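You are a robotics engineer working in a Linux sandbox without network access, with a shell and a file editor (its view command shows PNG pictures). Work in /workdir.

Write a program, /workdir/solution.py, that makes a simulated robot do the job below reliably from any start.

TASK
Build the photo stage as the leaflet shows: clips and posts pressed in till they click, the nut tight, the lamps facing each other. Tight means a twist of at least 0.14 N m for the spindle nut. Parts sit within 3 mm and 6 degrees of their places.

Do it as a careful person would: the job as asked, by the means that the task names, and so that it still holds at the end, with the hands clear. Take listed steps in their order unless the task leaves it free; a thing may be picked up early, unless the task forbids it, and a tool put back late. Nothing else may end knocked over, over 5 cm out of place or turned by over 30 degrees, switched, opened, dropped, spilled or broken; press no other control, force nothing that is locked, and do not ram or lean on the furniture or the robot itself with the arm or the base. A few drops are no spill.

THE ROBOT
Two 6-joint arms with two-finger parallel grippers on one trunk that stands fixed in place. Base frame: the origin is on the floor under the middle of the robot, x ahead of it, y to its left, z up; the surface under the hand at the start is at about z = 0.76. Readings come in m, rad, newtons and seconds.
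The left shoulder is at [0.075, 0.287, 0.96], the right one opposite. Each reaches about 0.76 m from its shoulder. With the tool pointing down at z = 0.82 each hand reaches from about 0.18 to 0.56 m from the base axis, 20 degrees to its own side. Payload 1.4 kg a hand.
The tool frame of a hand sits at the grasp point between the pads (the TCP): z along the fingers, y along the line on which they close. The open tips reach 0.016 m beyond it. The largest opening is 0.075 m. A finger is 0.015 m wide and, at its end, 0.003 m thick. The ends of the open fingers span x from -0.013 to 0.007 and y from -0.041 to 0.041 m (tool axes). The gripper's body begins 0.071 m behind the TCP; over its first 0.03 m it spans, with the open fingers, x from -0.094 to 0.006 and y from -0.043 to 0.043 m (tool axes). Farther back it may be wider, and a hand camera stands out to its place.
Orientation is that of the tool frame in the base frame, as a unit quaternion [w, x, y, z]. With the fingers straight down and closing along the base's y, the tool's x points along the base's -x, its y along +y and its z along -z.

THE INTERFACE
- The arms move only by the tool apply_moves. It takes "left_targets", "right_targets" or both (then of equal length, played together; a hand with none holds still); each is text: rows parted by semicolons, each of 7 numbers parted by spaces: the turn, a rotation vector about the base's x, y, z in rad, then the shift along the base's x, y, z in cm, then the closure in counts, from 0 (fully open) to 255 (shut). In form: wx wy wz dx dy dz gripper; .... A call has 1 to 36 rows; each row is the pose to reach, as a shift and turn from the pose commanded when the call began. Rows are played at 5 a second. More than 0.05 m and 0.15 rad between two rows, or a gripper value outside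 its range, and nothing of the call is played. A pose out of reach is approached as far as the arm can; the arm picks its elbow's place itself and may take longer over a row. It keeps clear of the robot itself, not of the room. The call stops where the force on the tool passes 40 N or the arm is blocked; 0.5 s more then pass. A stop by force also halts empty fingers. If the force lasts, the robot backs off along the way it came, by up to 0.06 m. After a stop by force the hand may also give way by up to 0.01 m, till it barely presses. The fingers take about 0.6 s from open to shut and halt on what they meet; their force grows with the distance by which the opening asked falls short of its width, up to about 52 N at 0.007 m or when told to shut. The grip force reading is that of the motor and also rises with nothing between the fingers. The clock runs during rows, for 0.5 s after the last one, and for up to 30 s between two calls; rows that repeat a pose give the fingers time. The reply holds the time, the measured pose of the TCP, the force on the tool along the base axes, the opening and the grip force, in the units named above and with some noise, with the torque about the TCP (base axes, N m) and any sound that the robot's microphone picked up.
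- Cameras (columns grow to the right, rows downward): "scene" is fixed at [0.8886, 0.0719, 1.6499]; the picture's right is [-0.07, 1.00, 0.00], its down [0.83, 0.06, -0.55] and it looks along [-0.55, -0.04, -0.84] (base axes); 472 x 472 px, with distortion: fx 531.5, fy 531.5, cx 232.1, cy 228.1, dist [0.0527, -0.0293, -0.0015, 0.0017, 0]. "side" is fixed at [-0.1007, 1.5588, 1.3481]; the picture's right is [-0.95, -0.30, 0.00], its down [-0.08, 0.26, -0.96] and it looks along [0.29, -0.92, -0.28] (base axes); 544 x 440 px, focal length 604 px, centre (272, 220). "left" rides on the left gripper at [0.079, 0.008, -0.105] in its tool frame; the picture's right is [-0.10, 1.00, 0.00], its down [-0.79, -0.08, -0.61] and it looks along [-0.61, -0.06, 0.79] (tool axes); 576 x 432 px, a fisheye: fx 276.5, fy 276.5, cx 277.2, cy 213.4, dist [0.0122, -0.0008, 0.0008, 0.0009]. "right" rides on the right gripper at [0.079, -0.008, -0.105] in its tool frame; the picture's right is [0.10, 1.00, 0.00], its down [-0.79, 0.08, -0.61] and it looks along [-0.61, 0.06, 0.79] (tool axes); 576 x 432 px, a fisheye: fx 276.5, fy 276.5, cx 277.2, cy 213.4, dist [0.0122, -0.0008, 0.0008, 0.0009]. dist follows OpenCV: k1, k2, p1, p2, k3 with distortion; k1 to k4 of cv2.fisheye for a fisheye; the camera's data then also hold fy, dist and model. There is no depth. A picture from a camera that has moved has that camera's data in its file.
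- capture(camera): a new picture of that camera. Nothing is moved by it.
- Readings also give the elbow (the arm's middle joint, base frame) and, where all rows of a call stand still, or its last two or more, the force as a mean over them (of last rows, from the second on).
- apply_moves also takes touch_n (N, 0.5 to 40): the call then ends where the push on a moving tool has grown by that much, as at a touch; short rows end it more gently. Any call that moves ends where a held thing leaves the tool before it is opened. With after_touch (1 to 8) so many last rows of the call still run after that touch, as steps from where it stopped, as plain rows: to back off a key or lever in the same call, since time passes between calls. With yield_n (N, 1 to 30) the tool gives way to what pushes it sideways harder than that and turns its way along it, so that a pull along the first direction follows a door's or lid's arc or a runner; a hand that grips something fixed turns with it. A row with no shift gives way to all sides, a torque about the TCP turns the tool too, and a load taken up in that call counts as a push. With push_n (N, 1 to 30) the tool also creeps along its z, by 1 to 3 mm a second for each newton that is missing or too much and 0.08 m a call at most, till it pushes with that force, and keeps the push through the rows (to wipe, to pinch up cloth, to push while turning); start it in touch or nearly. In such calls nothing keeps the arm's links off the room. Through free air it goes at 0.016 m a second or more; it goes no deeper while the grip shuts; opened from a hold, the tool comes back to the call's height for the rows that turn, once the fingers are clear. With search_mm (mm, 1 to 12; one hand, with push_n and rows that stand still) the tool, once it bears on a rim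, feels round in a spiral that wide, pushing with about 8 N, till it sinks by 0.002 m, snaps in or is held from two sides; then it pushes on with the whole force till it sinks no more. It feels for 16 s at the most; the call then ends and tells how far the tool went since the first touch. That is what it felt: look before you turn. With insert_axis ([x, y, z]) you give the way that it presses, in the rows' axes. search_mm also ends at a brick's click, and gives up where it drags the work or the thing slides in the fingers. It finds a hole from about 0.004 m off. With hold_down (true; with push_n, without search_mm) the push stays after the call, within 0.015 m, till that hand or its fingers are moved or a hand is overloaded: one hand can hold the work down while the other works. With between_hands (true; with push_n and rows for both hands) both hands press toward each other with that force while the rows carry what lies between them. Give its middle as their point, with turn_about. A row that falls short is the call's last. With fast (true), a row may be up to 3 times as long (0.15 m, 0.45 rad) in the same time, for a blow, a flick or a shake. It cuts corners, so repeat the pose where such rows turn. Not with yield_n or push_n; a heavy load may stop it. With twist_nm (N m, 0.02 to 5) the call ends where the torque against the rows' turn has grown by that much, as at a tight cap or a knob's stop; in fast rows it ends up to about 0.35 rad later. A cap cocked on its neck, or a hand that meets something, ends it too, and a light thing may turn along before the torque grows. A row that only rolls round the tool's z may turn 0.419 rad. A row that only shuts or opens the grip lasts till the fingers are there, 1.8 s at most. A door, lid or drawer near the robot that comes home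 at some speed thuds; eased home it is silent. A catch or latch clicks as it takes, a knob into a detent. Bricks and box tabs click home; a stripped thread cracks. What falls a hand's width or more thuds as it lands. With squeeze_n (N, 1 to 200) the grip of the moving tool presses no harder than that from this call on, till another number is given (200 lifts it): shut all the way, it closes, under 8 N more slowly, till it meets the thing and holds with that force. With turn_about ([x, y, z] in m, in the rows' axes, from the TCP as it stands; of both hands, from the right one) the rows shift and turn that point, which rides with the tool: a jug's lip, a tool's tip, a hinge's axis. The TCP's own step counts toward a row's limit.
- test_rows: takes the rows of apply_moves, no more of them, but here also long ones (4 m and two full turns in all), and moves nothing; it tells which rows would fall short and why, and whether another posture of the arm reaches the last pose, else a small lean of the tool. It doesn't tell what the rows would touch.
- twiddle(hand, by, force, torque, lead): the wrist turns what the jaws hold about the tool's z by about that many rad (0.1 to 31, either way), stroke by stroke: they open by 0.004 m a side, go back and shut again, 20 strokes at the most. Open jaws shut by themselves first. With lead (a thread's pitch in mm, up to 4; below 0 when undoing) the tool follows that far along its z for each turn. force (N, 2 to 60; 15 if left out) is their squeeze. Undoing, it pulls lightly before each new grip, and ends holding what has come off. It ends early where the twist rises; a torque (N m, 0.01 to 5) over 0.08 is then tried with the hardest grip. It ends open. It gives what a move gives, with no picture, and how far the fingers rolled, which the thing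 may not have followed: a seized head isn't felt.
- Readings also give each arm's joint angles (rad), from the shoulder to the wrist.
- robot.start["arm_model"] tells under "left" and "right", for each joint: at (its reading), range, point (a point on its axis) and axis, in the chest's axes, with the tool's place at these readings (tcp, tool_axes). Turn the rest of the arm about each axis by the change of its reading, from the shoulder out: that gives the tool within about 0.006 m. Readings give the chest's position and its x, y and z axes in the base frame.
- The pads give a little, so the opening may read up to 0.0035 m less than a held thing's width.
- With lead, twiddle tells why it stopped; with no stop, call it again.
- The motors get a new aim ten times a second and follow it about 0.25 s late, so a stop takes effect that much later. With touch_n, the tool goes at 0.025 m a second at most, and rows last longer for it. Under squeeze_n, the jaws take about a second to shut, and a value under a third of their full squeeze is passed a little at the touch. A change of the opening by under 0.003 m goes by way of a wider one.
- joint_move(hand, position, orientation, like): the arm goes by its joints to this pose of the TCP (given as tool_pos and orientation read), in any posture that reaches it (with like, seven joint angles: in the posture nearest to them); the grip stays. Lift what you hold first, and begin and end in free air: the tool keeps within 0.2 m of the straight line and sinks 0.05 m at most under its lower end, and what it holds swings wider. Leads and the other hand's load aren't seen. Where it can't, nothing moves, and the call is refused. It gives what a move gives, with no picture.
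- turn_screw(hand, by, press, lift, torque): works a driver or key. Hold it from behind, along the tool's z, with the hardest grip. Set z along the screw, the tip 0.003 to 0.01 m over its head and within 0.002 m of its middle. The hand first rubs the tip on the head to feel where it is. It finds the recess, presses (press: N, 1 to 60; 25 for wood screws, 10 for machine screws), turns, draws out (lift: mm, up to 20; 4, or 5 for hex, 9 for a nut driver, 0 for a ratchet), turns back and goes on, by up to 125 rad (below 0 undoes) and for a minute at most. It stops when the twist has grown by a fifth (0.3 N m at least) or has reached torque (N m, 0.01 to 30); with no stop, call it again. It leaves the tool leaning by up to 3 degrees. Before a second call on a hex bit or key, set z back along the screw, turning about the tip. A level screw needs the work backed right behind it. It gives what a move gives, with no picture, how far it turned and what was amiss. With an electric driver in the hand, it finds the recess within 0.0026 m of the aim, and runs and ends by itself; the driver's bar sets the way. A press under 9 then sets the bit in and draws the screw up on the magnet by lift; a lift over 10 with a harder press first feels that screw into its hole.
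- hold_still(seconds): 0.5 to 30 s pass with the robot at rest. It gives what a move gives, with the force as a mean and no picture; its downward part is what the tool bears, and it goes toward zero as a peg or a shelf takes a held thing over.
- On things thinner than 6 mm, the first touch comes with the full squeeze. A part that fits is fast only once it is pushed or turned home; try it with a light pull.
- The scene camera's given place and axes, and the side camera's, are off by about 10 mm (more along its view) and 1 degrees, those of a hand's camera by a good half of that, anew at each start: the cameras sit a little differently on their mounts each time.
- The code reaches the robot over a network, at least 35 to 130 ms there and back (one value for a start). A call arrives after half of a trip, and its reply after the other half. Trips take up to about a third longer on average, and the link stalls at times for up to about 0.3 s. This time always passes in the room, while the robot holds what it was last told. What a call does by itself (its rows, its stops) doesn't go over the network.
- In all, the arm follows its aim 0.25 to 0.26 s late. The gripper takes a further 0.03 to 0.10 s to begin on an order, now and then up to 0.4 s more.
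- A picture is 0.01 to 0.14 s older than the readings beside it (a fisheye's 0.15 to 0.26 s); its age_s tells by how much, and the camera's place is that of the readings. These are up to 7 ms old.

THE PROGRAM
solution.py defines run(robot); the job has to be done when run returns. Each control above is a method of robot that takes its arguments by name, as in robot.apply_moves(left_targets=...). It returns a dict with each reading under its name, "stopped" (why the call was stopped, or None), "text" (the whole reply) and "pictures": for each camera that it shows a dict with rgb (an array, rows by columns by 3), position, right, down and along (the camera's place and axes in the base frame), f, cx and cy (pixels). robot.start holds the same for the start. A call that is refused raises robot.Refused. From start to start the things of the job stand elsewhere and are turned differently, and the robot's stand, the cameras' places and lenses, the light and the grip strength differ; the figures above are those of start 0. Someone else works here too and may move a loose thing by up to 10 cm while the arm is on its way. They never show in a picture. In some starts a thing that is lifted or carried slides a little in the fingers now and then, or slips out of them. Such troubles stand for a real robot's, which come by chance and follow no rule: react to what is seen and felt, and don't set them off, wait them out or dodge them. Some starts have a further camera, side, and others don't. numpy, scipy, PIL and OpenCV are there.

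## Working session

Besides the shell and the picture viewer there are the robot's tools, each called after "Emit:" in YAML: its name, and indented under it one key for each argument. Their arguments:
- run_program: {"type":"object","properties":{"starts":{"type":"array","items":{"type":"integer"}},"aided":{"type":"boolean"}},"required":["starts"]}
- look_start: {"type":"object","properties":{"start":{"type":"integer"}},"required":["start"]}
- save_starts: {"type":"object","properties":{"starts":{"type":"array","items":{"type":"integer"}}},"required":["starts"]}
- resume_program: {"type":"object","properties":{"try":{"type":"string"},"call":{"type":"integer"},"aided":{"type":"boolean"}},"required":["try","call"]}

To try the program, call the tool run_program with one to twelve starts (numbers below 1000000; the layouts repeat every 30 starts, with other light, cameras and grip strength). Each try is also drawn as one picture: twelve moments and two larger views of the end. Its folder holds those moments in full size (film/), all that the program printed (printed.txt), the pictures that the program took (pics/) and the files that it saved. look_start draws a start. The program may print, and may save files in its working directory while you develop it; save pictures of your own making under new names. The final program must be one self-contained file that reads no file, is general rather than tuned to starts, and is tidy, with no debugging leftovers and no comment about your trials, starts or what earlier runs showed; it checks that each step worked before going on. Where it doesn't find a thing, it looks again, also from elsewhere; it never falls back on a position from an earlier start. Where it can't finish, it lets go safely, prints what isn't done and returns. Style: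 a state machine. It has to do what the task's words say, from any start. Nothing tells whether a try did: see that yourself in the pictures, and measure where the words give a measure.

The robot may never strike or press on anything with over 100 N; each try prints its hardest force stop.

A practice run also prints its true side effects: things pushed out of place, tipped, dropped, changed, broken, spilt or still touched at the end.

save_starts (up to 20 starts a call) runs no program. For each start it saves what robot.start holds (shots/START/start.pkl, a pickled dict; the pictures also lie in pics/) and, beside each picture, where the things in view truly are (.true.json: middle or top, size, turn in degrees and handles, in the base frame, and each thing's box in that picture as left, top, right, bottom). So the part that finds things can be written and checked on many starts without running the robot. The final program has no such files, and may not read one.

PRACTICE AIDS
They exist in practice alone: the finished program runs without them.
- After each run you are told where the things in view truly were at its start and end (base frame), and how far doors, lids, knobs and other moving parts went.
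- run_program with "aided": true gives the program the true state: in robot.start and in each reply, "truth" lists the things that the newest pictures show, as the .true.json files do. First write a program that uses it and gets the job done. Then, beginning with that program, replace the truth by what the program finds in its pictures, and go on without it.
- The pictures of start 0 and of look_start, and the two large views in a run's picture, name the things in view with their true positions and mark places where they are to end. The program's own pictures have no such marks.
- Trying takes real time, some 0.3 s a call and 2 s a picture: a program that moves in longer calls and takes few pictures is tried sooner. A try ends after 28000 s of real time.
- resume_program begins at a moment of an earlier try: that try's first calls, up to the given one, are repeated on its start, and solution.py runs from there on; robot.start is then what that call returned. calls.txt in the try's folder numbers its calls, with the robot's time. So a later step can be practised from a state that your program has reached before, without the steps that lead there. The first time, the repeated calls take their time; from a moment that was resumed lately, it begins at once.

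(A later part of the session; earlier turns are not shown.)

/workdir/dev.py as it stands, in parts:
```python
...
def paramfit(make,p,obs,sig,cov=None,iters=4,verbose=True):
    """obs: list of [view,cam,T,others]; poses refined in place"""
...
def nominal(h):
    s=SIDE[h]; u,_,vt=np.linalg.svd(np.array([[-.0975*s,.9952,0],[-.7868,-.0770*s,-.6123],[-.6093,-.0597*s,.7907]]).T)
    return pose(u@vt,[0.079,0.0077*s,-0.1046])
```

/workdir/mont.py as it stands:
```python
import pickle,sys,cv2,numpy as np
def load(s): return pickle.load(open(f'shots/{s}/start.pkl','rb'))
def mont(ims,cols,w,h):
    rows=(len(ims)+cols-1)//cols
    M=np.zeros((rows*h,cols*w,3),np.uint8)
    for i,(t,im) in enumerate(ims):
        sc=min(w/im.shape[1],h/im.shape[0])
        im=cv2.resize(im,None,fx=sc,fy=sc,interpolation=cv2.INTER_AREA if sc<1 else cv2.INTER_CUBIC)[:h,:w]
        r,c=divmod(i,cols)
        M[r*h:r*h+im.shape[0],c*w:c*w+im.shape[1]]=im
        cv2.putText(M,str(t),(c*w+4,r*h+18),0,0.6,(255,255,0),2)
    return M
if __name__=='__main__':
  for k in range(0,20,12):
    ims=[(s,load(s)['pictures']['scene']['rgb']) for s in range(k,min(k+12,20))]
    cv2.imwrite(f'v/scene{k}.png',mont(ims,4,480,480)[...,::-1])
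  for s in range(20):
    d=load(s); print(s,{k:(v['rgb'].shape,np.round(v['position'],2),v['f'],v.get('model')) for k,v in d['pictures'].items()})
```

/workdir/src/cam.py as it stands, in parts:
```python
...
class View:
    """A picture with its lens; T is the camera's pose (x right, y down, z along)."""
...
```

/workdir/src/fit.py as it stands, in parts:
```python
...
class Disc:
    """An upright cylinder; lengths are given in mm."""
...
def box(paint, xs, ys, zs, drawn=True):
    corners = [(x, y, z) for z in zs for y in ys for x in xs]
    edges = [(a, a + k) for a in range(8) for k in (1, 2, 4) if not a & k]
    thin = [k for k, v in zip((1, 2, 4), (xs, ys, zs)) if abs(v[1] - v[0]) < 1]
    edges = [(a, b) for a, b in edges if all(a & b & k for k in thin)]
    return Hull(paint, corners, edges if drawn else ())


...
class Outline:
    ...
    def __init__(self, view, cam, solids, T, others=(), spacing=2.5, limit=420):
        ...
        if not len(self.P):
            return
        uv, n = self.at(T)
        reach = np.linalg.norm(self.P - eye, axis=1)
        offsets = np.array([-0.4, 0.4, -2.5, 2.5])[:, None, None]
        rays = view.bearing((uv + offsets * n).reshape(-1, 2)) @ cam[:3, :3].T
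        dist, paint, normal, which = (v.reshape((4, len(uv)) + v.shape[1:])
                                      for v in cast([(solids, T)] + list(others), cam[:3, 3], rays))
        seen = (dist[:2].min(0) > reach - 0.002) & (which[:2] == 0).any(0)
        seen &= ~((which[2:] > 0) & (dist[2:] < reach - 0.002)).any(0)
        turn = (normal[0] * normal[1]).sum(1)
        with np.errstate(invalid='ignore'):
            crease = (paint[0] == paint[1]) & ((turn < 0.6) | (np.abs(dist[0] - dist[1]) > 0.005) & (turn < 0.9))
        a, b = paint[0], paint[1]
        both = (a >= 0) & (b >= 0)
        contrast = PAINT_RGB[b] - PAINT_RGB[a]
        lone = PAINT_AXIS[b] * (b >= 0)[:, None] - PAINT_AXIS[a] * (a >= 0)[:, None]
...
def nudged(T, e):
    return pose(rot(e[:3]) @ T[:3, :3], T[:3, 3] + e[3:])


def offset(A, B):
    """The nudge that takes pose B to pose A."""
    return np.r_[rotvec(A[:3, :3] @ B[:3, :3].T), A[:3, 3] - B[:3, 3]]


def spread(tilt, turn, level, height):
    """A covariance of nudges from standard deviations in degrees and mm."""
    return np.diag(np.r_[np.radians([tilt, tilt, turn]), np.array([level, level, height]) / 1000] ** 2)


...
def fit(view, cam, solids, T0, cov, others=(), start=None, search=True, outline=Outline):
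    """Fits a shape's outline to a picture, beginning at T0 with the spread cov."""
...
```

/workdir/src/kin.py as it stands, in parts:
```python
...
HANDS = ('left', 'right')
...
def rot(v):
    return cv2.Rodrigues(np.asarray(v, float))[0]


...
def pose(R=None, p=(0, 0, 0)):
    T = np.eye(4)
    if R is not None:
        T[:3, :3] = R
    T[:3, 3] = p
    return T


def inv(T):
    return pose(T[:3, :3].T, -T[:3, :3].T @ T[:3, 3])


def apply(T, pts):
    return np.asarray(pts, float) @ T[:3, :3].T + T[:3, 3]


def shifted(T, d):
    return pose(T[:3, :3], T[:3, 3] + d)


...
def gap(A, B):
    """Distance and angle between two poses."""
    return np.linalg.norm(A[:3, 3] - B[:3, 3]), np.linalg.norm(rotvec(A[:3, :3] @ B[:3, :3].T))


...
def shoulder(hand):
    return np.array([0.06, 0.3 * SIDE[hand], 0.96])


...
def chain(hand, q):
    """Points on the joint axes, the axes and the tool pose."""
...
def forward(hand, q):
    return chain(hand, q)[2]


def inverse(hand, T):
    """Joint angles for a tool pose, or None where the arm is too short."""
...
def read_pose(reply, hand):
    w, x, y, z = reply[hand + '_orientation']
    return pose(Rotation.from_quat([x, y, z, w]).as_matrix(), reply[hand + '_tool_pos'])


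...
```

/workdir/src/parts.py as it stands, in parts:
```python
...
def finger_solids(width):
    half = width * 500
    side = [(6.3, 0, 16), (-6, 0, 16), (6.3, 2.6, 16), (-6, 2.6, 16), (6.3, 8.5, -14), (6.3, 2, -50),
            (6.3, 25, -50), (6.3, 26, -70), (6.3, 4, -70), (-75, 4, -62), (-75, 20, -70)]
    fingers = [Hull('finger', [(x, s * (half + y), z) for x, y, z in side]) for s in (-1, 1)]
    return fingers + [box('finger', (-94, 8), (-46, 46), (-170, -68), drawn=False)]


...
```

View /workdir/v/a.png

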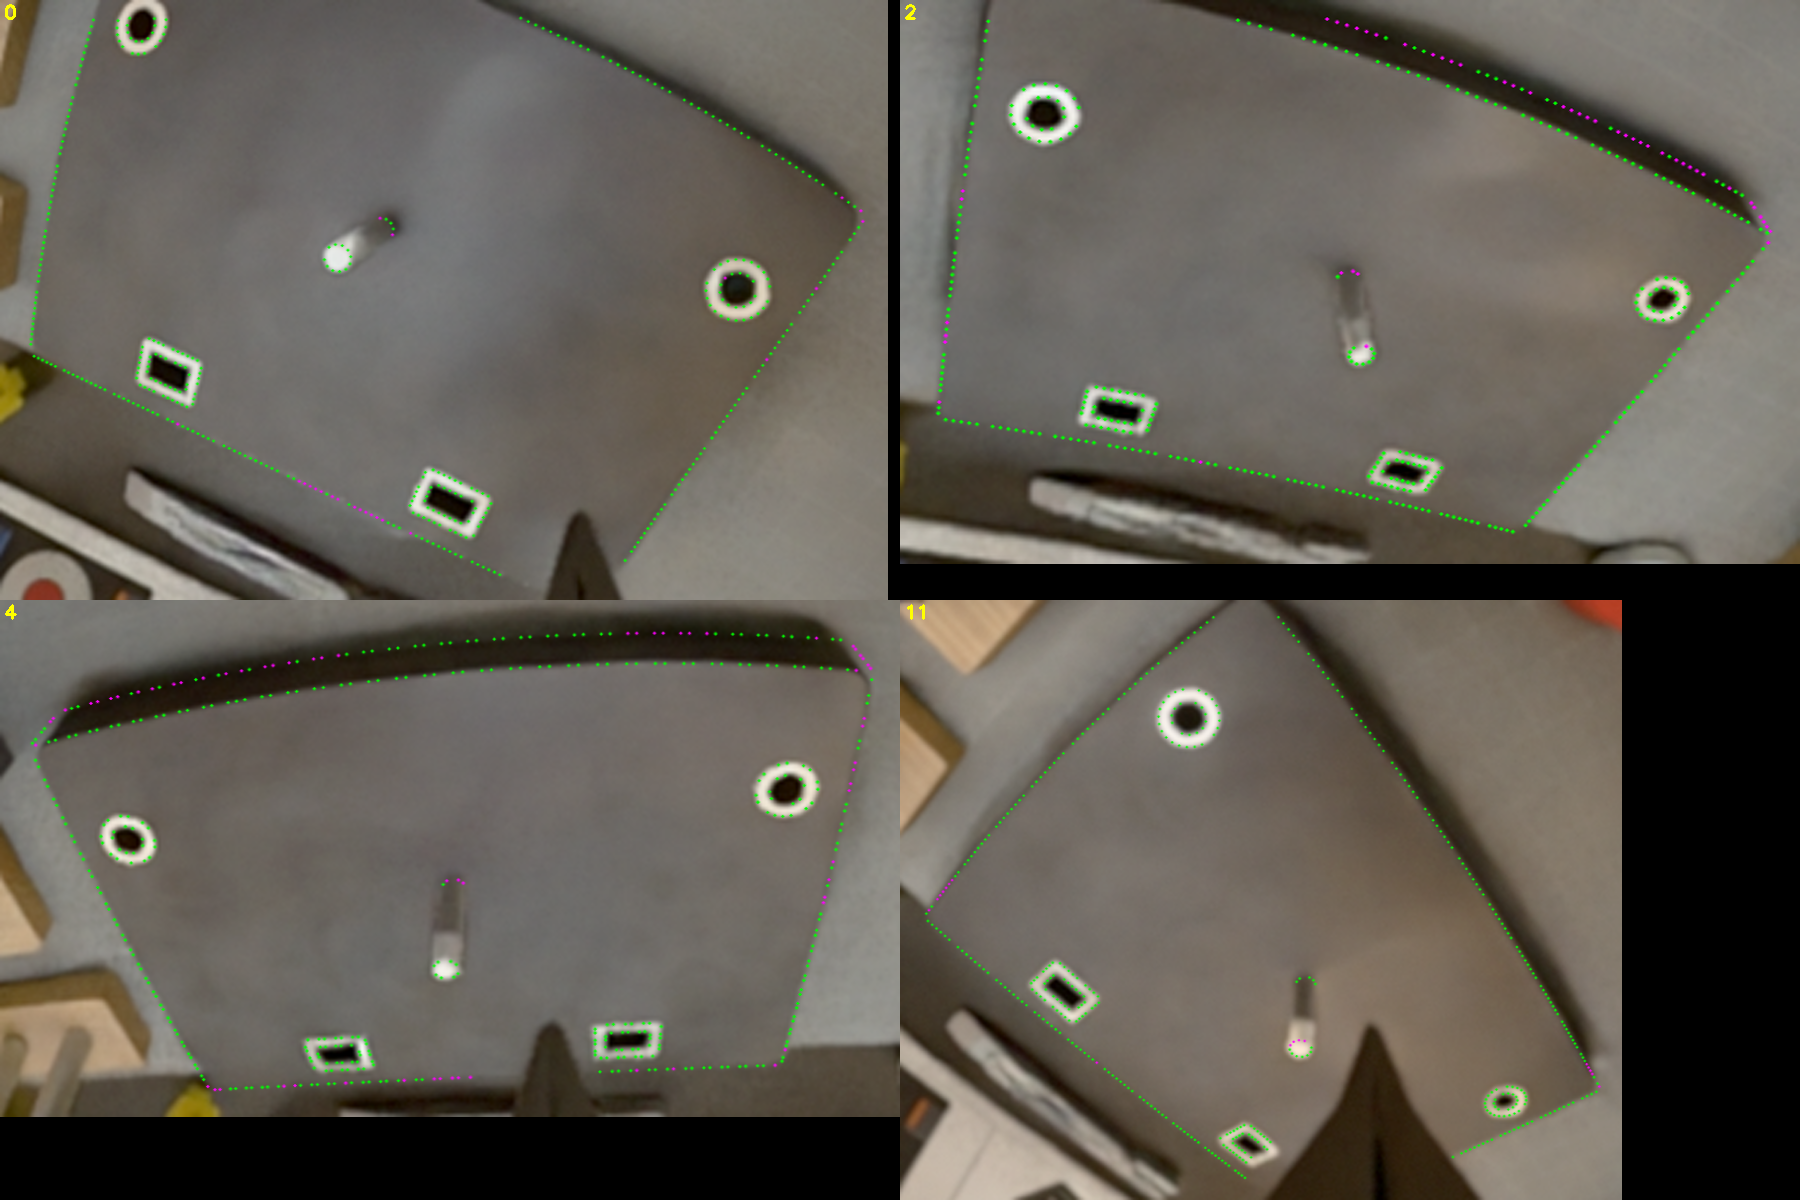

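```bash
cd /workdir; sed -i 's/seen = (dist\[:2\].min(0) > reach - 0.002)/seen = (dist[:2].min(0) > reach - 0.0045)/' src/fit.py; cat > g8.py <<'E'
from dev import *
L0=pickle.load(open('runs/005_start0/log.pkl','rb'))
log=[]
for i,e in enumerate(L0):
    if e['kind']=='pic': e['lag']=L0[i-1]['qc']-L0[i-1]['q']; e['dir']=np.sign(L0[i-1]['q']-[x for x in L0[:i-1] if x['kind']=='move' and x['hand']==e['hand']][-1]['q']); log.append(e)
def make(p):
    S=[box('plate',(-p[14],p[15]),(-p[6],p[6]),(-p[0],0)),Disc('steel',p[1],0,p[2],(p[3],0))]
    for s in(-1,1):
        S+=[Disc('white',p[4],0,.05,(-45,s*100)),Disc('black',p[7],0,.1,(-45,s*100)),
            box('white',(p[8]-p[10],p[8]+p[10]),(s*p[9]-p[11],s*p[9]+p[11]),(0,.05)),box('black',(p[8]-p[12],p[8]+p[12]),(s*p[9]-p[13],s*p[9]+p[13]),(0,.1))]
    return S
p=[22,3.8,36.6,-12,9.4,0,119.2,5.3,66,56,9.8,12.4,5.1,8.5,84.5,84.5]
x,obs,Ts=pickle.load(open('g1.pkl','rb'))
TB=pose(None,[.492,.05,.788]);O=[]
import time
for i,e in enumerate(log):
    v=View(e['pic']);h=e['hand']
    j,Tj=min([(j,T) for j,T in Ts if log[j]['hand']==h],key=lambda a:gap(log[a[0]]['T'],e['T'])[0]+.1*gap(log[a[0]]['T'],e['T'])[1])
    cam=shifted(Tj,[.0026,0,.004])@inv(View(log[j]['pic']).T)@v.T
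    oth=[(finger_solids(0),cam@inv(nominal(h)))];t=time.time()
    m=fit(v,cam,make(p),TB,spread(1.5,1.5,6,5),oth)
    if m.quality>.7: O.append([v,cam,m.T,oth,m.T,e])
    else: print(i,m.quality)
print(time.time()-t)
p=paramfit(make,p,O,3,iters=3,cov=spread(3,3,10,10),verbose=True)
out=[]
for v,cam,T,oth,_,e in O:
    m=fit(v,cam,make(p),T,spread(3,3,10,10),oth,search=False)
    out.append(dict(hand=e['hand'],q=e['q'],T=e['T'],read=v.T,lag=e['lag'],dir=e['dir'],cam=TB@inv(m.T)@cam,info=m.info))
pickle.dump(out,open('g8.pkl','wb'))
E
python3 g8.py; cat > g9.py <<'E'
from dev import *
D=pickle.load(open('g8.pkl','rb')); _,X=pickle.load(open('g6.pkl','rb'))
TB=pose(None,[.492,.05,.788])
def grav(h,q):
    P,A,T=chain(h,q)
    ms=[(1,1.2,(P[1]+P[2])/2),(2,1.0,(P[2]+P[3])/2),(3,.45,(P[3]+P[4])/2),(5,1.0,apply(T,[-.035,0,-.1]))]
    return np.array([sum(A[j]@np.cross(c-P[j],[0,0,-9.81*m]) for k,m,c in ms if k>=j) for j in range(6)])
for h in HANDS:
    d=[e for e in D if e['hand']==h]; d0=load(0)
    M=inv(read_pose(d0,h))@View(d0['pictures'][h]).T
    print(h,len(d),'finger mount',X[(0,h)]*([57.3]*3+[1000]*3))
    print('cam-read vs fk',np.mean([offset(e['read'],forward(h,e['q'])@nominal(h)) for e in d],0)*1000,np.std([offset(e['read'],forward(h,e['q'])@nominal(h)) for e in d],0)*1000)
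    for e in d:
        qq=inverse(h,e['read']@inv(nominal(h))); e['g']=grav(h,e['q'])
    for name,use in [('off',0),('+grav',1),('+dir',2),('+gravsign',3),('+links',4)]:
        def res(x,prior=True):
            r=[]
            for e in d:
                dq=x[:6]*.01+(use>0)*x[12:18]*.01*e['g']+(use in(2,4))*x[18:24]*.01*e['dir']+(use==3)*x[18:24]*.01*np.tanh(e['g']/.2)
                T=forward(h,e['q']+dq)@inv(forward(h,e['q']))@e['read']@inv(nominal(h))
                T=nudged(T@nudged(nominal(h),x[6:12]*.001),np.r_[0,0,0,x[24:27]*.001*(use==4)])
                o=offset(T@inv(e['cam'])@TB,TB)
                r.append(o*1000)
            r=np.array(r)
            return np.r_[(r*[.3,.3,.3,1,1,1]).ravel(),x[:6]/5,x[6:9]/6,x[9:12]/5,x[12:24]/2,x[24:]/5] if prior else r
        x=least_squares(res,np.zeros(27)).x
        print(name,'rms',res(x,False).std(0).round(2),'off',(x[:6]*10).round(),'mount',(x[6:9]*.0573).round(2),x[9:12].round(1),'g',(x[12:18]*10).round(1),'dir',(x[18:24]*10).round(1),x[24:].round(1))
E
python3 g9.py
```

```text
0.16095376014709473
p [ 22.16   3.68  36.39 -12.02   9.36  -0.   119.15   5.18  65.7   55.93   9.69  12.48   5.05   8.29  84.62  84.34] 
sd [0.07 0.01 0.05 0.03 0.01 3.   0.02 0.01 0.03 0.01 0.01 0.01 0.02 0.02 0.02 0.03] q [0.93 0.94 0.94 0.91 0.81 0.86 0.9  0.84 0.86 0.91 0.88 0.92 0.91 0.92 0.74 0.9  0.82 0.9  0.91 0.76 0.85 0.86 0.84 0.83 0.77 0.88 0.85 0.74 0.84 0.9  0.83 0.81 0.8
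 0.87 0.78 0.95 0.97 0.77 0.82 0.89 0.94 0.94 0.93 0.92]
left 22 finger mount [ 0.1158  0.039  -0.1007  2.3317 -2.2239 -0.4555]
cam-read vs fk [ 1.3068  0.0045  0.6725 -1.0667 -0.7247  0.1322] [0.8526 1.1258 0.9742 0.264  0.2751 0.2514]
off rms [4.69 5.   5.63 1.37 1.73 1.47] off [ 10.  23.  -8.   2.  -7. -56.] mount [-0.03  0.05  0.12] [ 2.1 -2.7 -6.8] g [0. 0. 0. 0. 0. 0.] dir [0. 0. 0. 0. 0. 0.] [0. 0. 0.]
+grav rms [4.38 4.57 5.29 1.22 1.67 1.21] off [  9.  42. -65.   8.  -7. -55.] mount [-0.03  0.    0.11] [ 2.6 -2.5 -5.8] g [ 0.  -1.5  9.3  3.7 -8.4 42.7] dir [0. 0. 0. 0. 0. 0.] [0. 0. 0.]
+dir rms [3.81 3.57 2.73 0.94 1.21 1.03] off [  9.  27. -61.  12.  -7. -55.] mount [-0.02 -0.04  0.08] [ 2.3 -2.5 -5. ] g [  0.   -0.1   8.1   1.1 -10.9  16.3] dir [-1.9 -1.3  0.5 -1.6 -2.8 -4.5] [0. 0. 0.]
+gravsign rms [4.08 4.61 3.42 1.16 1.6  1.18] off [  9.  36. -59.   4.  -7. -55.] mount [-0.06 -0.    0.11] [ 2.7 -2.3 -6.2] g [ 0.  -1.3  9.8 -8.6 13.7 12.8] dir [ 0.   5.7 -9.5  9.2 -6.2 63.9] [0. 0. 0.]
+links rms [3.74 3.29 2.73 0.63 0.96 1.05] off [ 10. -12. -18.   3.  -6. -56.] mount [ 0.01 -0.09  0.07] [ 3.2 -2.4 -1.9] g [ 0.   1.4  6.1  4.8  4.2 16.3] dir [-1.5 -1.4  0.2 -1.6 -2.6 -4.7] [ 4.2 -3.1  1.3]
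right 22 finger mount [-0.1851  0.299   0.1871 -3.4738 -2.2198  0.245 ]
cam-read vs fk [ 1.1878 -0.0466  0.3908  0.4251 -1.2797 -0.3657] [0.7952 0.9984 1.2369 0.2869 0.2406 0.2616]
off rms [5.88 5.59 5.92 1.72 2.07 2.09] off [-18.  57. -56.  66.   8.  44.] mount [-0.71  0.54  0.03] [-6.  -3.  -6.5] g [0. 0. 0. 0. 0. 0.] dir [0. 0. 0. 0. 0. 0.] [0. 0. 0.]
+grav rms [5.92 5.4  5.83 1.68 2.05 1.7 ] off [ -18.   80. -140.   81.    8.   44.] mount [-0.69  0.51  0.02] [-5.5 -3.1 -4.9] g [  0.   -1.8  13.7 -10.8   6.8  18.2] dir [0. 0. 0. 0. 0. 0.] [0. 0. 0.]
+dir rms [5.16 5.62 3.94 1.68 1.65 1.75] off [ -18.   83. -135.   85.    9.   44.] mount [-0.66  0.35  0.03] [-5.5 -2.9 -4.5] g [-0.  -1.9 11.8 -8.3  0.1  5.6] dir [-1.3  0.4  0.6 -0.9 -3.7 -3.5] [0. 0. 0.]
+gravsign rms [5.89 5.42 5.46 1.6  2.06 1.68] off [ -18.   68. -120.   90.    8.   43.] mount [-0.74  0.52  0.02] [-5.4 -3.  -4.7] g [-0.  -1.6 13.2 -2.6 14.7  6.1] dir [ -0.   10.9 -19.2 -12.6  -1.8  30.3] [0. 0. 0.]
+links rms [3.8  5.45 3.95 1.45 1.5  1.62] off [  0.  17. -52.  69.   7.  27.] mount [-0.45  0.17  0.02] [-3.7 -3.  -0.8] g [-0.   0.6  6.4  1.   5.9  4. ] dir [-1.2  0.   0.1 -0.4 -3.8 -3.6] [12.1 -2.5  0.1]
```

```bash
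cd /workdir; cat > g10.py <<'E'
exec(open('g9.py').read().split('for h in HANDS')[0])
def jac(h,q):
    P,A,T=chain(h,q); return np.vstack([A.T,np.cross(A,T[:3,3]-P).T])
for h in HANDS:
    d=[e for e in D if e['hand']==h]
    for e in d:
        e['g']=grav(h,e['q']); C=np.linalg.inv(e['info'])+spread(.12,.12,.5,.5); e['W']=np.linalg.cholesky(np.linalg.inv(C)).T
    print(h,'meas sd',np.median([np.sqrt(np.diag(np.linalg.inv(e['info']))) for e in d],0)*1000)
    for name,use in [('off','o'),('+g','og'),('+dir','ogd'),('+base','ogdb'),('+tilt','ogdbt'),('+scale','ogdbs'),('+all','ogdbts'),('lag','oglb')]:
        U=lambda c:c in use
        def res(x,prior=True):
            r=[];raw=[]
            for e in d:
                dq=x[:6]*.01+U('g')*x[12:18]*.01*e['g']+U('d')*x[18:24]*.01*e['dir']+U('l')*x[18:24]*.01*np.clip(e['lag']/[.005,.02,.02,.02,.015,.015],-1,1)+U('s')*x[29:35]*.01*(e['q']-[0,.8,1,1,0,0])
                T=forward(h,e['q']+dq)@inv(forward(h,e['q']))@e['read']@inv(nominal(h))
                T=T@nudged(nominal(h),x[6:12]*.001)
                T=pose(rot(np.r_[x[27:29],0]*.001*U('t')),x[24:27]*.001*U('b')+shoulder(h))@shifted(T,-shoulder(h))
                o=offset(T@inv(e['cam'])@TB,TB)
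                r.append(e['W']@o);raw.append(o*1000)
            return np.r_[np.ravel(r),x[:6]/5,(x[6:12]-X[(0,h)]*1000)/[2,2,2,.5,.5,.5],x[12:18]/1,x[18:24]/1,x[24:27]/3,x[27:29]/10,x[29:]/1] if prior else np.array(raw)
        s=least_squares(res,np.zeros(35));x=s.x
        print(name,round(s.cost*2),'rms',res(x,False).std(0).round(1),'off',(x[:6]*10).round(),'m',x[9:12].round(1),'g',(x[13:18]*10).round(1),'d',(x[18:24]*10).round(1),'b',x[24:29].round(1),'s',(x[29:]*10).round() if U('s') else '')
E
python3 g10.py
```

```text
left meas sd [2.3043 2.4362 1.4081 0.1347 0.1254 0.2189]
off 897 rms [5.2 5.3 5.4 1.4 1.7 1.4] off [ 10.  12.  -3.   4.  -8. -58.] m [ 1.8 -2.8 -3. ] g [0. 0. 0. 0. 0.] d [0. 0. 0. 0. 0. 0.] b [0. 0. 0. 0. 0.] s 
+g 720 rms [4.9 4.8 5.2 1.2 1.7 1.2] off [  9.  28. -87.  12.  -7. -58.] m [ 2.3 -2.5 -2. ] g [-1.1 14.2  4.7 -7.8 23. ] d [0. 0. 0. 0. 0. 0.] b [0. 0. 0. 0. 0.] s 
+dir 376 rms [4.1 4.  2.6 0.9 1.2 1. ] off [  9.  15. -74.  15.  -7. -58.] m [ 2.2 -2.6 -1.6] g [ 0.3 10.8  3.2 -7.6  9.5] d [-1.9 -1.2  0.8 -2.  -2.7 -4.5] b [0. 0. 0. 0. 0.] s 
+base 279 rms [3.9 3.6 2.6 0.7 0.9 1. ] off [  7. -27. -19.   5.  -6. -55.] m [ 3.  -2.5 -0.7] g [2.2 7.4 4.6 5.9 9. ] d [-1.4 -1.3  0.5 -1.7 -2.4 -4.6] b [ 5.8 -2.2  0.9  0.   0. ] s 
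+tilt 195 rms [3.2 3.4 2.4 0.6 0.7 0.8] off [  8.  11.  -1.   0. -17. -54.] m [ 3.  -2.3 -0.7] g [ 1.4  3.3  5.9 15.5  6.5] d [-1.2 -1.1  0.9 -1.3 -2.3 -5.3] b [  4.9  -1.3   2.3  -1.  -26.5] s 
+scale 258 rms [3.9 3.5 2.1 0.7 0.8 1. ] off [  3. -23. -30.   9.  -6. -54.] m [ 2.9 -2.5 -0.7] g [2.4 7.4 3.9 0.7 2.4] d [-1.2 -1.3  0.5 -1.5 -2.3 -3.3] b [ 4.9 -1.3  0.7  0.   0. ] s [-6. -1.  3. -1. -7. -3.]
+all 172 rms [3.1 3.2 1.9 0.6 0.7 0.7] off [  4.  11. -13.  10. -18. -53.] m [ 2.9 -2.3 -0.6] g [1.8 2.5 5.7 7.1 0.9] d [-1.  -1.   0.8 -1.1 -2.2 -4.3] b [  3.8  -0.5   1.2   0.8 -25.5] s [-6.  2.  7.  0. -9. -3.]
lag 217 rms [4.1 3.5 2.2 0.6 0.5 1. ] off [  8. -23. -35.   6.  -7. -56.] m [ 2.5 -2.5 -0.7] g [ 1.9 10.1  4.4  7.1  7.4] d [-3.3 -1.7 -0.4 -1.8 -3.  -3.8] b [ 5.2 -2.3  0.5  0.   0. ] s 
right meas sd [2.2939 2.5563 1.4404 0.1394 0.1247 0.2484]
off 1369 rms [6.  5.9 5.9 1.6 2.  2.1] off [-18.  45. -49.  66.   9.  48.] m [-5.4 -2.2 -2.6] g [0. 0. 0. 0. 0.] d [0. 0. 0. 0. 0. 0.] b [0. 0. 0. 0. 0.] s 
+g 1167 rms [6.3 5.6 5.8 1.6 2.  1.7] off [ -17.   72. -154.   84.    8.   47.] m [-4.9 -2.5 -1.1] g [-1.8 16.3 -5.5  9.7 11.8] d [0. 0. 0. 0. 0. 0.] b [0. 0. 0. 0. 0.] s 
+dir 926 rms [5.6 6.  4.  1.6 1.6 1.7] off [ -18.   76. -147.   89.    8.   47.] m [-4.8 -2.5 -0.7] g [-1.8 13.3 -1.4  3.3  5. ] d [-1.4  0.2  0.6 -1.4 -4.  -3.5] b [0. 0. 0. 0. 0.] s 
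+base 741 rms [4.  5.6 4.  1.4 1.5 1.6] off [  1.  28. -69.  70.   7.  30.] m [-3.6 -2.5  0.1] g [0.3 7.5 3.6 3.6 3.4] d [-1.4 -0.2  0.1 -0.6 -3.9 -3.6] b [11.1 -3.7  1.6  0.   0. ] s 
+tilt 728 rms [4.  5.4 3.9 1.4 1.5 1.6] off [  1.  19. -59.  69.  13.  28.] m [-3.6 -2.6  0.1] g [0.2 6.2 3.4 0.3 3. ] d [-1.4 -0.2  0.1 -0.7 -3.9 -3.7] b [11.7 -3.8  1.7 -9.6  1.9] s 
+scale 721 rms [4.  5.4 3.9 1.4 1.5 1.6] off [ -2.  25. -65.  57.   7.  29.] m [-3.8 -2.5  0.2] g [-0.2 10.6  6.  -8.8  0.3] d [-1.5 -0.4  0.4 -0.8 -3.8 -3.1] b [11.9 -3.   3.1 -0.  -0. ] s [ 4. -1. -6.  7. -8. -2.]
+all 714 rms [4.  5.3 3.9 1.4 1.5 1.6] off [ -1.  25. -63.  58.  12.  29.] m [-3.7 -2.6  0.1] g [ -0.7   9.9   5.5 -10.7   0.3] d [-1.5 -0.3  0.3 -0.8 -3.8 -3.2] b [12.1 -3.3  3.1 -7.8  2. ] s [ 2.  2. -5.  6. -8. -2.]
lag 603 rms [3.9 5.6 3.1 1.2 1.2 1.5] off [  3.   7. -53.  73.   6.  28.] m [-3.7 -2.6  0.2] g [1.2 5.7 5.7 2.2 2.8] d [-3.  -1.  -0.9 -1.6 -4.3 -4.8] b [13.2 -3.1 -1.1  0.   0. ] s 
```

```bash
cd /workdir; sed -e "s/for name,use in .*/for name,use in [('lag','ogl'),('lag','oglb'),('lagt','oglbt'),('lagts','oglbts')]:/" -e "s/s=least_squares(res,np.zeros(35));x=s.x/s=least_squares(res,np.zeros(35),loss='cauchy',f_scale=2);x=s.x/" g10.py > g11.py; cat >> g11.py <<'E'
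        if use=='oglbt' and h=='right':
            for e,r in zip(d,res(x,False)): print('   ',r.round(1),(e['lag']*1000).round(),np.sqrt(np.diag(np.linalg.inv(e['info'])))[[0,5]].round(4)*1000)
E
python3 g11.py
```

```text
left meas sd [2.3043 2.4362 1.4081 0.1347 0.1254 0.2189]
lag 181 rms [4.4 3.4 2.2 0.8 0.9 1. ] off [  9.  21. -64.  17.  -7. -58.] m [ 1.8 -2.5 -1.2] g [-0.2  8.8  4.7 -0.8  3.5] d [-4.2 -1.   0.4 -2.3 -3.9 -3.3] b [0. 0. 0. 0. 0.] s 
lag 149 rms [4.2 3.3 2.2 0.6 0.5 1. ] off [  7. -16. -21.   6.  -6. -55.] m [ 2.5 -2.4 -0.6] g [1.4 6.9 7.  8.  4. ] d [-3.4 -1.3 -0.2 -1.9 -3.3 -3.7] b [ 5.  -1.7  0.6  0.   0. ] s 
lagt 104 rms [3.2 3.1 2.2 0.5 0.4 0.8] off [  8.  18.   1.   2. -17. -54.] m [ 2.5 -2.3 -0.6] g [ 0.9  2.4  7.7 19.2  3.3] d [-3.  -1.6  0.1 -1.7 -2.8 -4.6] b [  4.4  -1.    1.7  -2.5 -27.9] s 
lagts 95 rms [3.2 3.  1.9 0.5 0.4 0.7] off [  6.  11.  -5.  10. -18. -54.] m [ 2.4 -2.3 -0.6] g [ 1.7  1.3  7.  11.2  1. ] d [-2.7 -1.7 -0.2 -1.6 -2.8 -4. ] b [  3.8  -0.6   0.6  -0.5 -26.7] s [-4. -1.  5. -1. -7. -2.]
right meas sd [2.2939 2.5563 1.4404 0.1394 0.1247 0.2484]
lag 314 rms [6.3 6.6 3.  1.6 1.5 1.8] off [ -20.   62. -114.   86.    9.   49.] m [-5.2 -2.4 -0.2] g [-0.8  8.1  0.5 -8.9  2.8] d [-2.9 -1.3  0.7 -3.3 -5.2 -4.7] b [0. 0. 0. 0. 0.] s 
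lag 208 rms [4.  5.6 3.1 1.3 1.4 1.6] off [  2.  -7. -27.  71.   8.  28.] m [-3.7 -2.3  0.3] g [1.8 3.1 1.2 2.3 2.2] d [-2.9 -1.5 -0.2 -2.1 -3.8 -4.7] b [14.1 -2.5 -1.6  0.   0. ] s 
lagt 189 rms [4.1 5.5 2.8 1.2 1.5 1.6] off [  4. -14. -16.  69.  17.  24.] m [-3.6 -2.5  0.4] g [ 1.9  2.4 -1.   0.4  1.7] d [-2.8 -1.9 -0.7 -2.1 -3.6 -5.1] b [15.7 -3.3 -1.7 -9.2 -4.9] s 
    [ -6.  -10.9  -8.1  -0.1  -1.    2.3] [ -3.  17.  -7. -27.  13.  10.] [2.9 0.4]
    [ 4.4 -1.7  2.8 -0.2  0.7 -0.5] [  7.  22. -13.  14. -20. -12.] [2.8 0.2]
    [-14.3  17.6   1.3  -5.5  -5.7  -6.7] [ -1. -24.  36. -34. -20. -14.] [3.5 0.4]
    [-1.1 -0.5  0.8 -0.   0.6 -1. ] [ -5.  35. -28.  27. -22. -16.] [2.4 0.3]
    [-2.5  0.4 -0.6 -0.2  0.8 -0.5] [  1.  -6.  14. -11.  18.  14.] [2.6 0.3]
    [-1.3  1.7 -0.4  0.3 -0.4  0. ] [ -2. -28.  19. -21.  20. -16.] [2.6 0.3]
    [-0.2 -1.6 -0.5  0.5  0.   1. ] [  6. -38.  14. -17. -20.  17.] [2.3 0.3]
    [-1.1  7.2 -4.3 -0.7 -0.8  0.9] [ -9.  10.  -7.  18. -17.  19.] [2.1 0.2]
    [ 3.7 -2.5  0.5  0.8 -0.1 -0.3] [ -8. -51.  38. -33.  22.  17.] [2.5 0.2]
    [-5.3  0.7 -2.6 -0.5  0.3  1.5] [ -5.  18.   2.  10. -22. -10.] [2.8 0.3]
    [-0.6 -0.  -1.8 -0.2 -0.3 -0.8] [  2. -39.  16. -27. -19. -10.] [1.4 0.1]
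    [-1.1 -0.2 -0.4  0.5 -0.   0.7] [  5. -25. -30.  26. -18.   9.] [1.8 0.1]
    [ 2.9 -8.8  1.6 -0.1  0.4 -0.2] [ -7.  29. -22.  21.  20.  12.] [3.1 0.4]
    [ 6.2  2.1  1.4  0.2  1.7 -0.1] [  0.  30.   7. -17.  21.  11.] [1.4 0.1]
    [-1.3 -3.8 -7.3  0.7 -0.4  0.2] [  6. -35.  25. -27. -23. -14.] [2.2 0.3]
    [ 3.1 -1.   0.4 -1.1  0.1 -0.2] [ -7.  25. -15.  17. -14.  -9.] [3.1 0.4]
    [ 0.2 -3.8  1.   0.2  0.5 -0.1] [ -5.  25.  19. -24. -24.  -2.] [2.2 0.2]
    [ 0.8  1.4 -2.   0.2 -0.7 -1.1] [ -4.  30. -21. -25. -23.  -9.] [1.2 0.1]
    [-1.5  1.   1.6  0.1 -0.8  0.9] [ -6. -41. -12.  24.  16.  14.] [1.6 0.2]
    [-0.9  5.4  1.1 -0.2  0.1 -0.1] [  5.  27. -16. -29. -19. -12.] [1.6 0.1]
    [ 1.2  0.1  1.2 -0.2  2.6  0.8] [  1.  21. -15.  36.  20.  15.] [1.8 0.2]
    [-1.   4.5  2.  -0.1 -0.5 -0.1] [  5. -20.  18. -32.  14.   9.] [1.8 0.3]
lagts 181 rms [4.2 5.3 2.9 1.2 1.5 1.6] off [  3. -11. -14.  58.  16.  24.] m [-3.7 -2.4  0.3] g [ 0.8  5.3 -0.7  1.4  0.1] d [-2.8 -2.2 -0.5 -2.3 -3.6 -4.7] b [16.4 -2.6 -0.5 -8.7 -3. ] s [ 1.  0. -9.  1. -0. -1.]
```

```bash
cd /workdir && ls && wc -l src/*.py dev.py && cat src/kin.py src/cam.py
```

```text
crop.py
dev.py
g1.pkl
g1.py
g10.py
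g11.py
g2.py
g3.py
g4.py
g5.py
g6.pkl
g6.py
g7.py
g8.pkl
g8.py
g9.py
k1.py
m2.py
mont.py
pics
runs
shots
solution.py
src
start0
tt.py
v
   69 src/cam.py
   47 src/e1.py
   49 src/e2.py
  284 src/fit.py
  147 src/kin.py
   27 src/parts.py
   50 dev.py
  673 total
import numpy as np
import cv2
from scipy.spatial import ConvexHull
from scipy.spatial.transform import Rotation

HANDS = ('left', 'right')
SIDE = {'left': 1.0, 'right': -1.0}
UP = np.array([0.0, 0.0, 1.0])
DOWN = np.diag([-1.0, 1.0, -1.0])


# ---------------------------------------------------------------- geometry

def rot(v):
    return cv2.Rodrigues(np.asarray(v, float))[0]


def rotvec(R):
    return Rotation.from_matrix(R).as_rotvec()


def rx(a):
    c, s = np.cos(a), np.sin(a)
    return np.array([[1, 0, 0], [0, c, -s], [0, s, c]])


def ry(a):
    c, s = np.cos(a), np.sin(a)
    return np.array([[c, 0, s], [0, 1, 0], [-s, 0, c]])


def rz(a):
    c, s = np.cos(a), np.sin(a)
    return np.array([[c, -s, 0], [s, c, 0], [0, 0, 1]])


def pose(R=None, p=(0, 0, 0)):
    T = np.eye(4)
    if R is not None:
        T[:3, :3] = R
    T[:3, 3] = p
    return T


def inv(T):
    return pose(T[:3, :3].T, -T[:3, :3].T @ T[:3, 3])


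def apply(T, pts):
    return np.asarray(pts, float) @ T[:3, :3].T + T[:3, 3]


def shifted(T, d):
    return pose(T[:3, :3], T[:3, 3] + d)


def unit(v):
    v = np.asarray(v, float)
    return v / (np.linalg.norm(v, axis=-1, keepdims=True) + 1e-12)


def wrap(a, period=2 * np.pi):
    return (a + period / 2) % period - period / 2


def gap(A, B):
    """Distance and angle between two poses."""
    return np.linalg.norm(A[:3, 3] - B[:3, 3]), np.linalg.norm(rotvec(A[:3, :3] @ B[:3, :3].T))


def between(A, B, s):
    return pose(rot(s * rotvec(B[:3, :3] @ A[:3, :3].T)) @ A[:3, :3], (1 - s) * A[:3, 3] + s * B[:3, 3])


# ---------------------------------------------------------------- arm kinematics
# Joint angles are kept as turns about the base's own axes, the same for both arms:
# shoulder yaw, three pitches, wrist swing, wrist roll.

UPPER, FORE, FORE_RISE = 0.264, np.hypot(0.245, 0.06), np.arctan2(0.06, 0.245)
WRIST_DROP, TCP_AT = 0.074, np.array([0.044, 0.0, 0.1663])
Q_LOW = np.array([-2.5, -1.53, 0.035, -1.535, -1.535, -2.059])
Q_HIGH = np.array([2.5, 2.05, 3.05, 1.535, 1.535, 2.059])


def shoulder(hand):
    return np.array([0.06, 0.3 * SIDE[hand], 0.96])


def joints_of(hand, read):
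    s = SIDE[hand]
    return np.array([-s * read[0], read[1], read[3], read[4], s * (read[5] - np.pi / 2), s * read[6]])


def chain(hand, q):
    """Points on the joint axes, the axes and the tool pose."""
    R1 = rz(q[0])
    p1 = shoulder(hand)
    p2 = p1 + 0.02 * R1[:, 0]
    p3 = p2 + R1 @ ry(q[1]) @ [0, 0, UPPER]
    p4 = p3 + R1 @ ry(q[1] + q[2] - np.pi / 2 - FORE_RISE) @ [FORE, 0, 0]
    R4 = R1 @ ry(q[1] + q[2] + q[3] - np.pi)
    p5 = p4 - WRIST_DROP * R4[:, 2]
    R5 = R4 @ rx(q[4])
    R = R5 @ rz(q[5]) @ DOWN
    points = np.array([p1, p2, p3, p4, p5, p5])
    axes = np.array([UP, R1[:, 1], R1[:, 1], R1[:, 1], R4[:, 0], R5[:, 2]])
    return points, axes, pose(R, p5 + R @ TCP_AT)


def forward(hand, q):
    return chain(hand, q)[2]


def inverse(hand, T):
    """Joint angles for a tool pose, or None where the arm is too short."""
    w = T[:3, 3] - T[:3, :3] @ TCP_AT - shoulder(hand)
    yaw = np.arctan2(w[1], w[0])
    M = rz(-yaw) @ T[:3, :3] @ DOWN
    swing = -np.arcsin(np.clip(M[1, 2], -1, 1))
    pitch, roll = np.arctan2(M[0, 2], M[2, 2]), np.arctan2(M[1, 0], M[1, 1])
    r = np.hypot(w[0], w[1]) + WRIST_DROP * np.sin(pitch) - 0.02
    z = w[2] + WRIST_DROP * np.cos(pitch)
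    c = (r * r + z * z - UPPER ** 2 - FORE ** 2) / (2 * UPPER * FORE)
    if abs(c) > 1:
        return None
    bend = np.arccos(c)
    q2 = np.arctan2(r, z) - np.arctan2(FORE * np.sin(bend), UPPER + FORE * c)
    q3 = bend + FORE_RISE
    return np.array([yaw, q2, q3, wrap(pitch + np.pi - q2 - q3), swing, roll])


def leeway(hand, T):
    """How far (rad) the arm is from its joint ends and from being stretched out."""
    q = inverse(hand, T)
    if q is None:
        return -1.0
    return min((q - Q_LOW).min(), (Q_HIGH - q).min(), 0.5 * (q[2] - FORE_RISE - 0.15))


def read_pose(reply, hand):
    w, x, y, z = reply[hand + '_orientation']
    return pose(Rotation.from_quat([x, y, z, w]).as_matrix(), reply[hand + '_tool_pos'])


def tool_pose(p, heading, lean):
    """Fingers down with their back to the heading, then leant out along it."""
    return pose(rz(heading) @ ry(-lean) @ DOWN, p)


# ---------------------------------------------------------------- pictures

class View:
    """A picture with its lens; T is the camera's pose (x right, y down, z along)."""

    def __init__(self, pic):
        self.rgb = np.asarray(pic['rgb'])
        self.h, self.w = self.rgb.shape[:2]
        u, _, vt = np.linalg.svd(np.array([pic['right'], pic['down'], pic['along']], float).T)
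        self.T = pose(u @ vt, pic['position'])
        self.f = np.array([pic['f'], pic.get('fy', pic['f'])], float)
        self.c = np.array([pic['cx'], pic['cy']], float)
        self.fisheye = pic.get('model') == 'fisheye'
        self.k = np.array(pic.get('dist', np.zeros(5)), float)
        self.img = self.rgb.astype(np.float32)

    def lens(self, P):
        """Pixels of points given in the camera's own frame."""
        if self.fisheye:
            r = np.hypot(P[..., 0], P[..., 1]) + 1e-12
            a = np.arctan2(r, P[..., 2])
            k, a2 = self.k, a * a
            s = a * (1 + a2 * (k[0] + a2 * (k[1] + a2 * (k[2] + a2 * k[3])))) / r
            return P[..., :2] * s[..., None] * self.f + self.c
        xy = np.clip(P[..., :2] / np.maximum(P[..., 2:], 1e-3), -1.3, 1.3)
        x, y, k = xy[..., 0], xy[..., 1], self.k
        r2 = x * x + y * y
        s = 1 + r2 * (k[0] + r2 * (k[1] + r2 * k[4]))
        xd = x * s + 2 * k[2] * x * y + k[3] * (r2 + 2 * x * x)
        yd = y * s + 2 * k[3] * x * y + k[2] * (r2 + 2 * y * y)
        return np.stack([xd, yd], -1) * self.f + self.c

    def project(self, P, T=None):
        return self.lens(apply(inv(self.T if T is None else T), P))

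    def bearing(self, uv):
        """Unit rays of pixels in the camera's own frame."""
        xy = (np.asarray(uv, float) - self.c) / self.f
        if self.fisheye:
            d = np.linalg.norm(xy, axis=-1) + 1e-12
            a, k = d, self.k
            for _ in range(4):
                a2 = a * a
                a = d / (1 + a2 * (k[0] + a2 * (k[1] + a2 * (k[2] + a2 * k[3]))))
            return np.concatenate([xy * (np.sin(a) / d)[..., None], np.cos(a)[..., None]], -1)
        P = np.concatenate([xy, np.ones_like(xy[..., :1])], -1)
        for _ in range(4):
            P[..., :2] += xy - (self.lens(P) - self.c) / self.f
        return unit(P)

    def on_level(self, uv, z):
        d = self.bearing(uv) @ self.T[:3, :3].T
        return self.T[:3, 3] + d * ((z - self.T[2, 3]) / np.minimum(d[..., 2:], -1e-3))

    def inside(self, uv, border=3):
        ok = (uv[..., 0] > border) & (uv[..., 0] < self.w - 1 - border)
        ok &= (uv[..., 1] > border) & (uv[..., 1] < self.h - 1 - border)
        if self.fisheye:
            ok &= np.linalg.norm(uv - self.c, axis=-1) < 282 - border
        return ok

    def sample(self, uv, img=None):
        uv = np.asarray(uv, np.float32)
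        flat = uv.reshape(-1, 1, 2) if uv.ndim != 3 else uv
        out = cv2.remap(self.img if img is None else img, flat, None, cv2.INTER_LINEAR,
                        borderMode=cv2.BORDER_REPLICATE)
        return out.reshape(uv.shape[:-1] + out.shape[2:])
```

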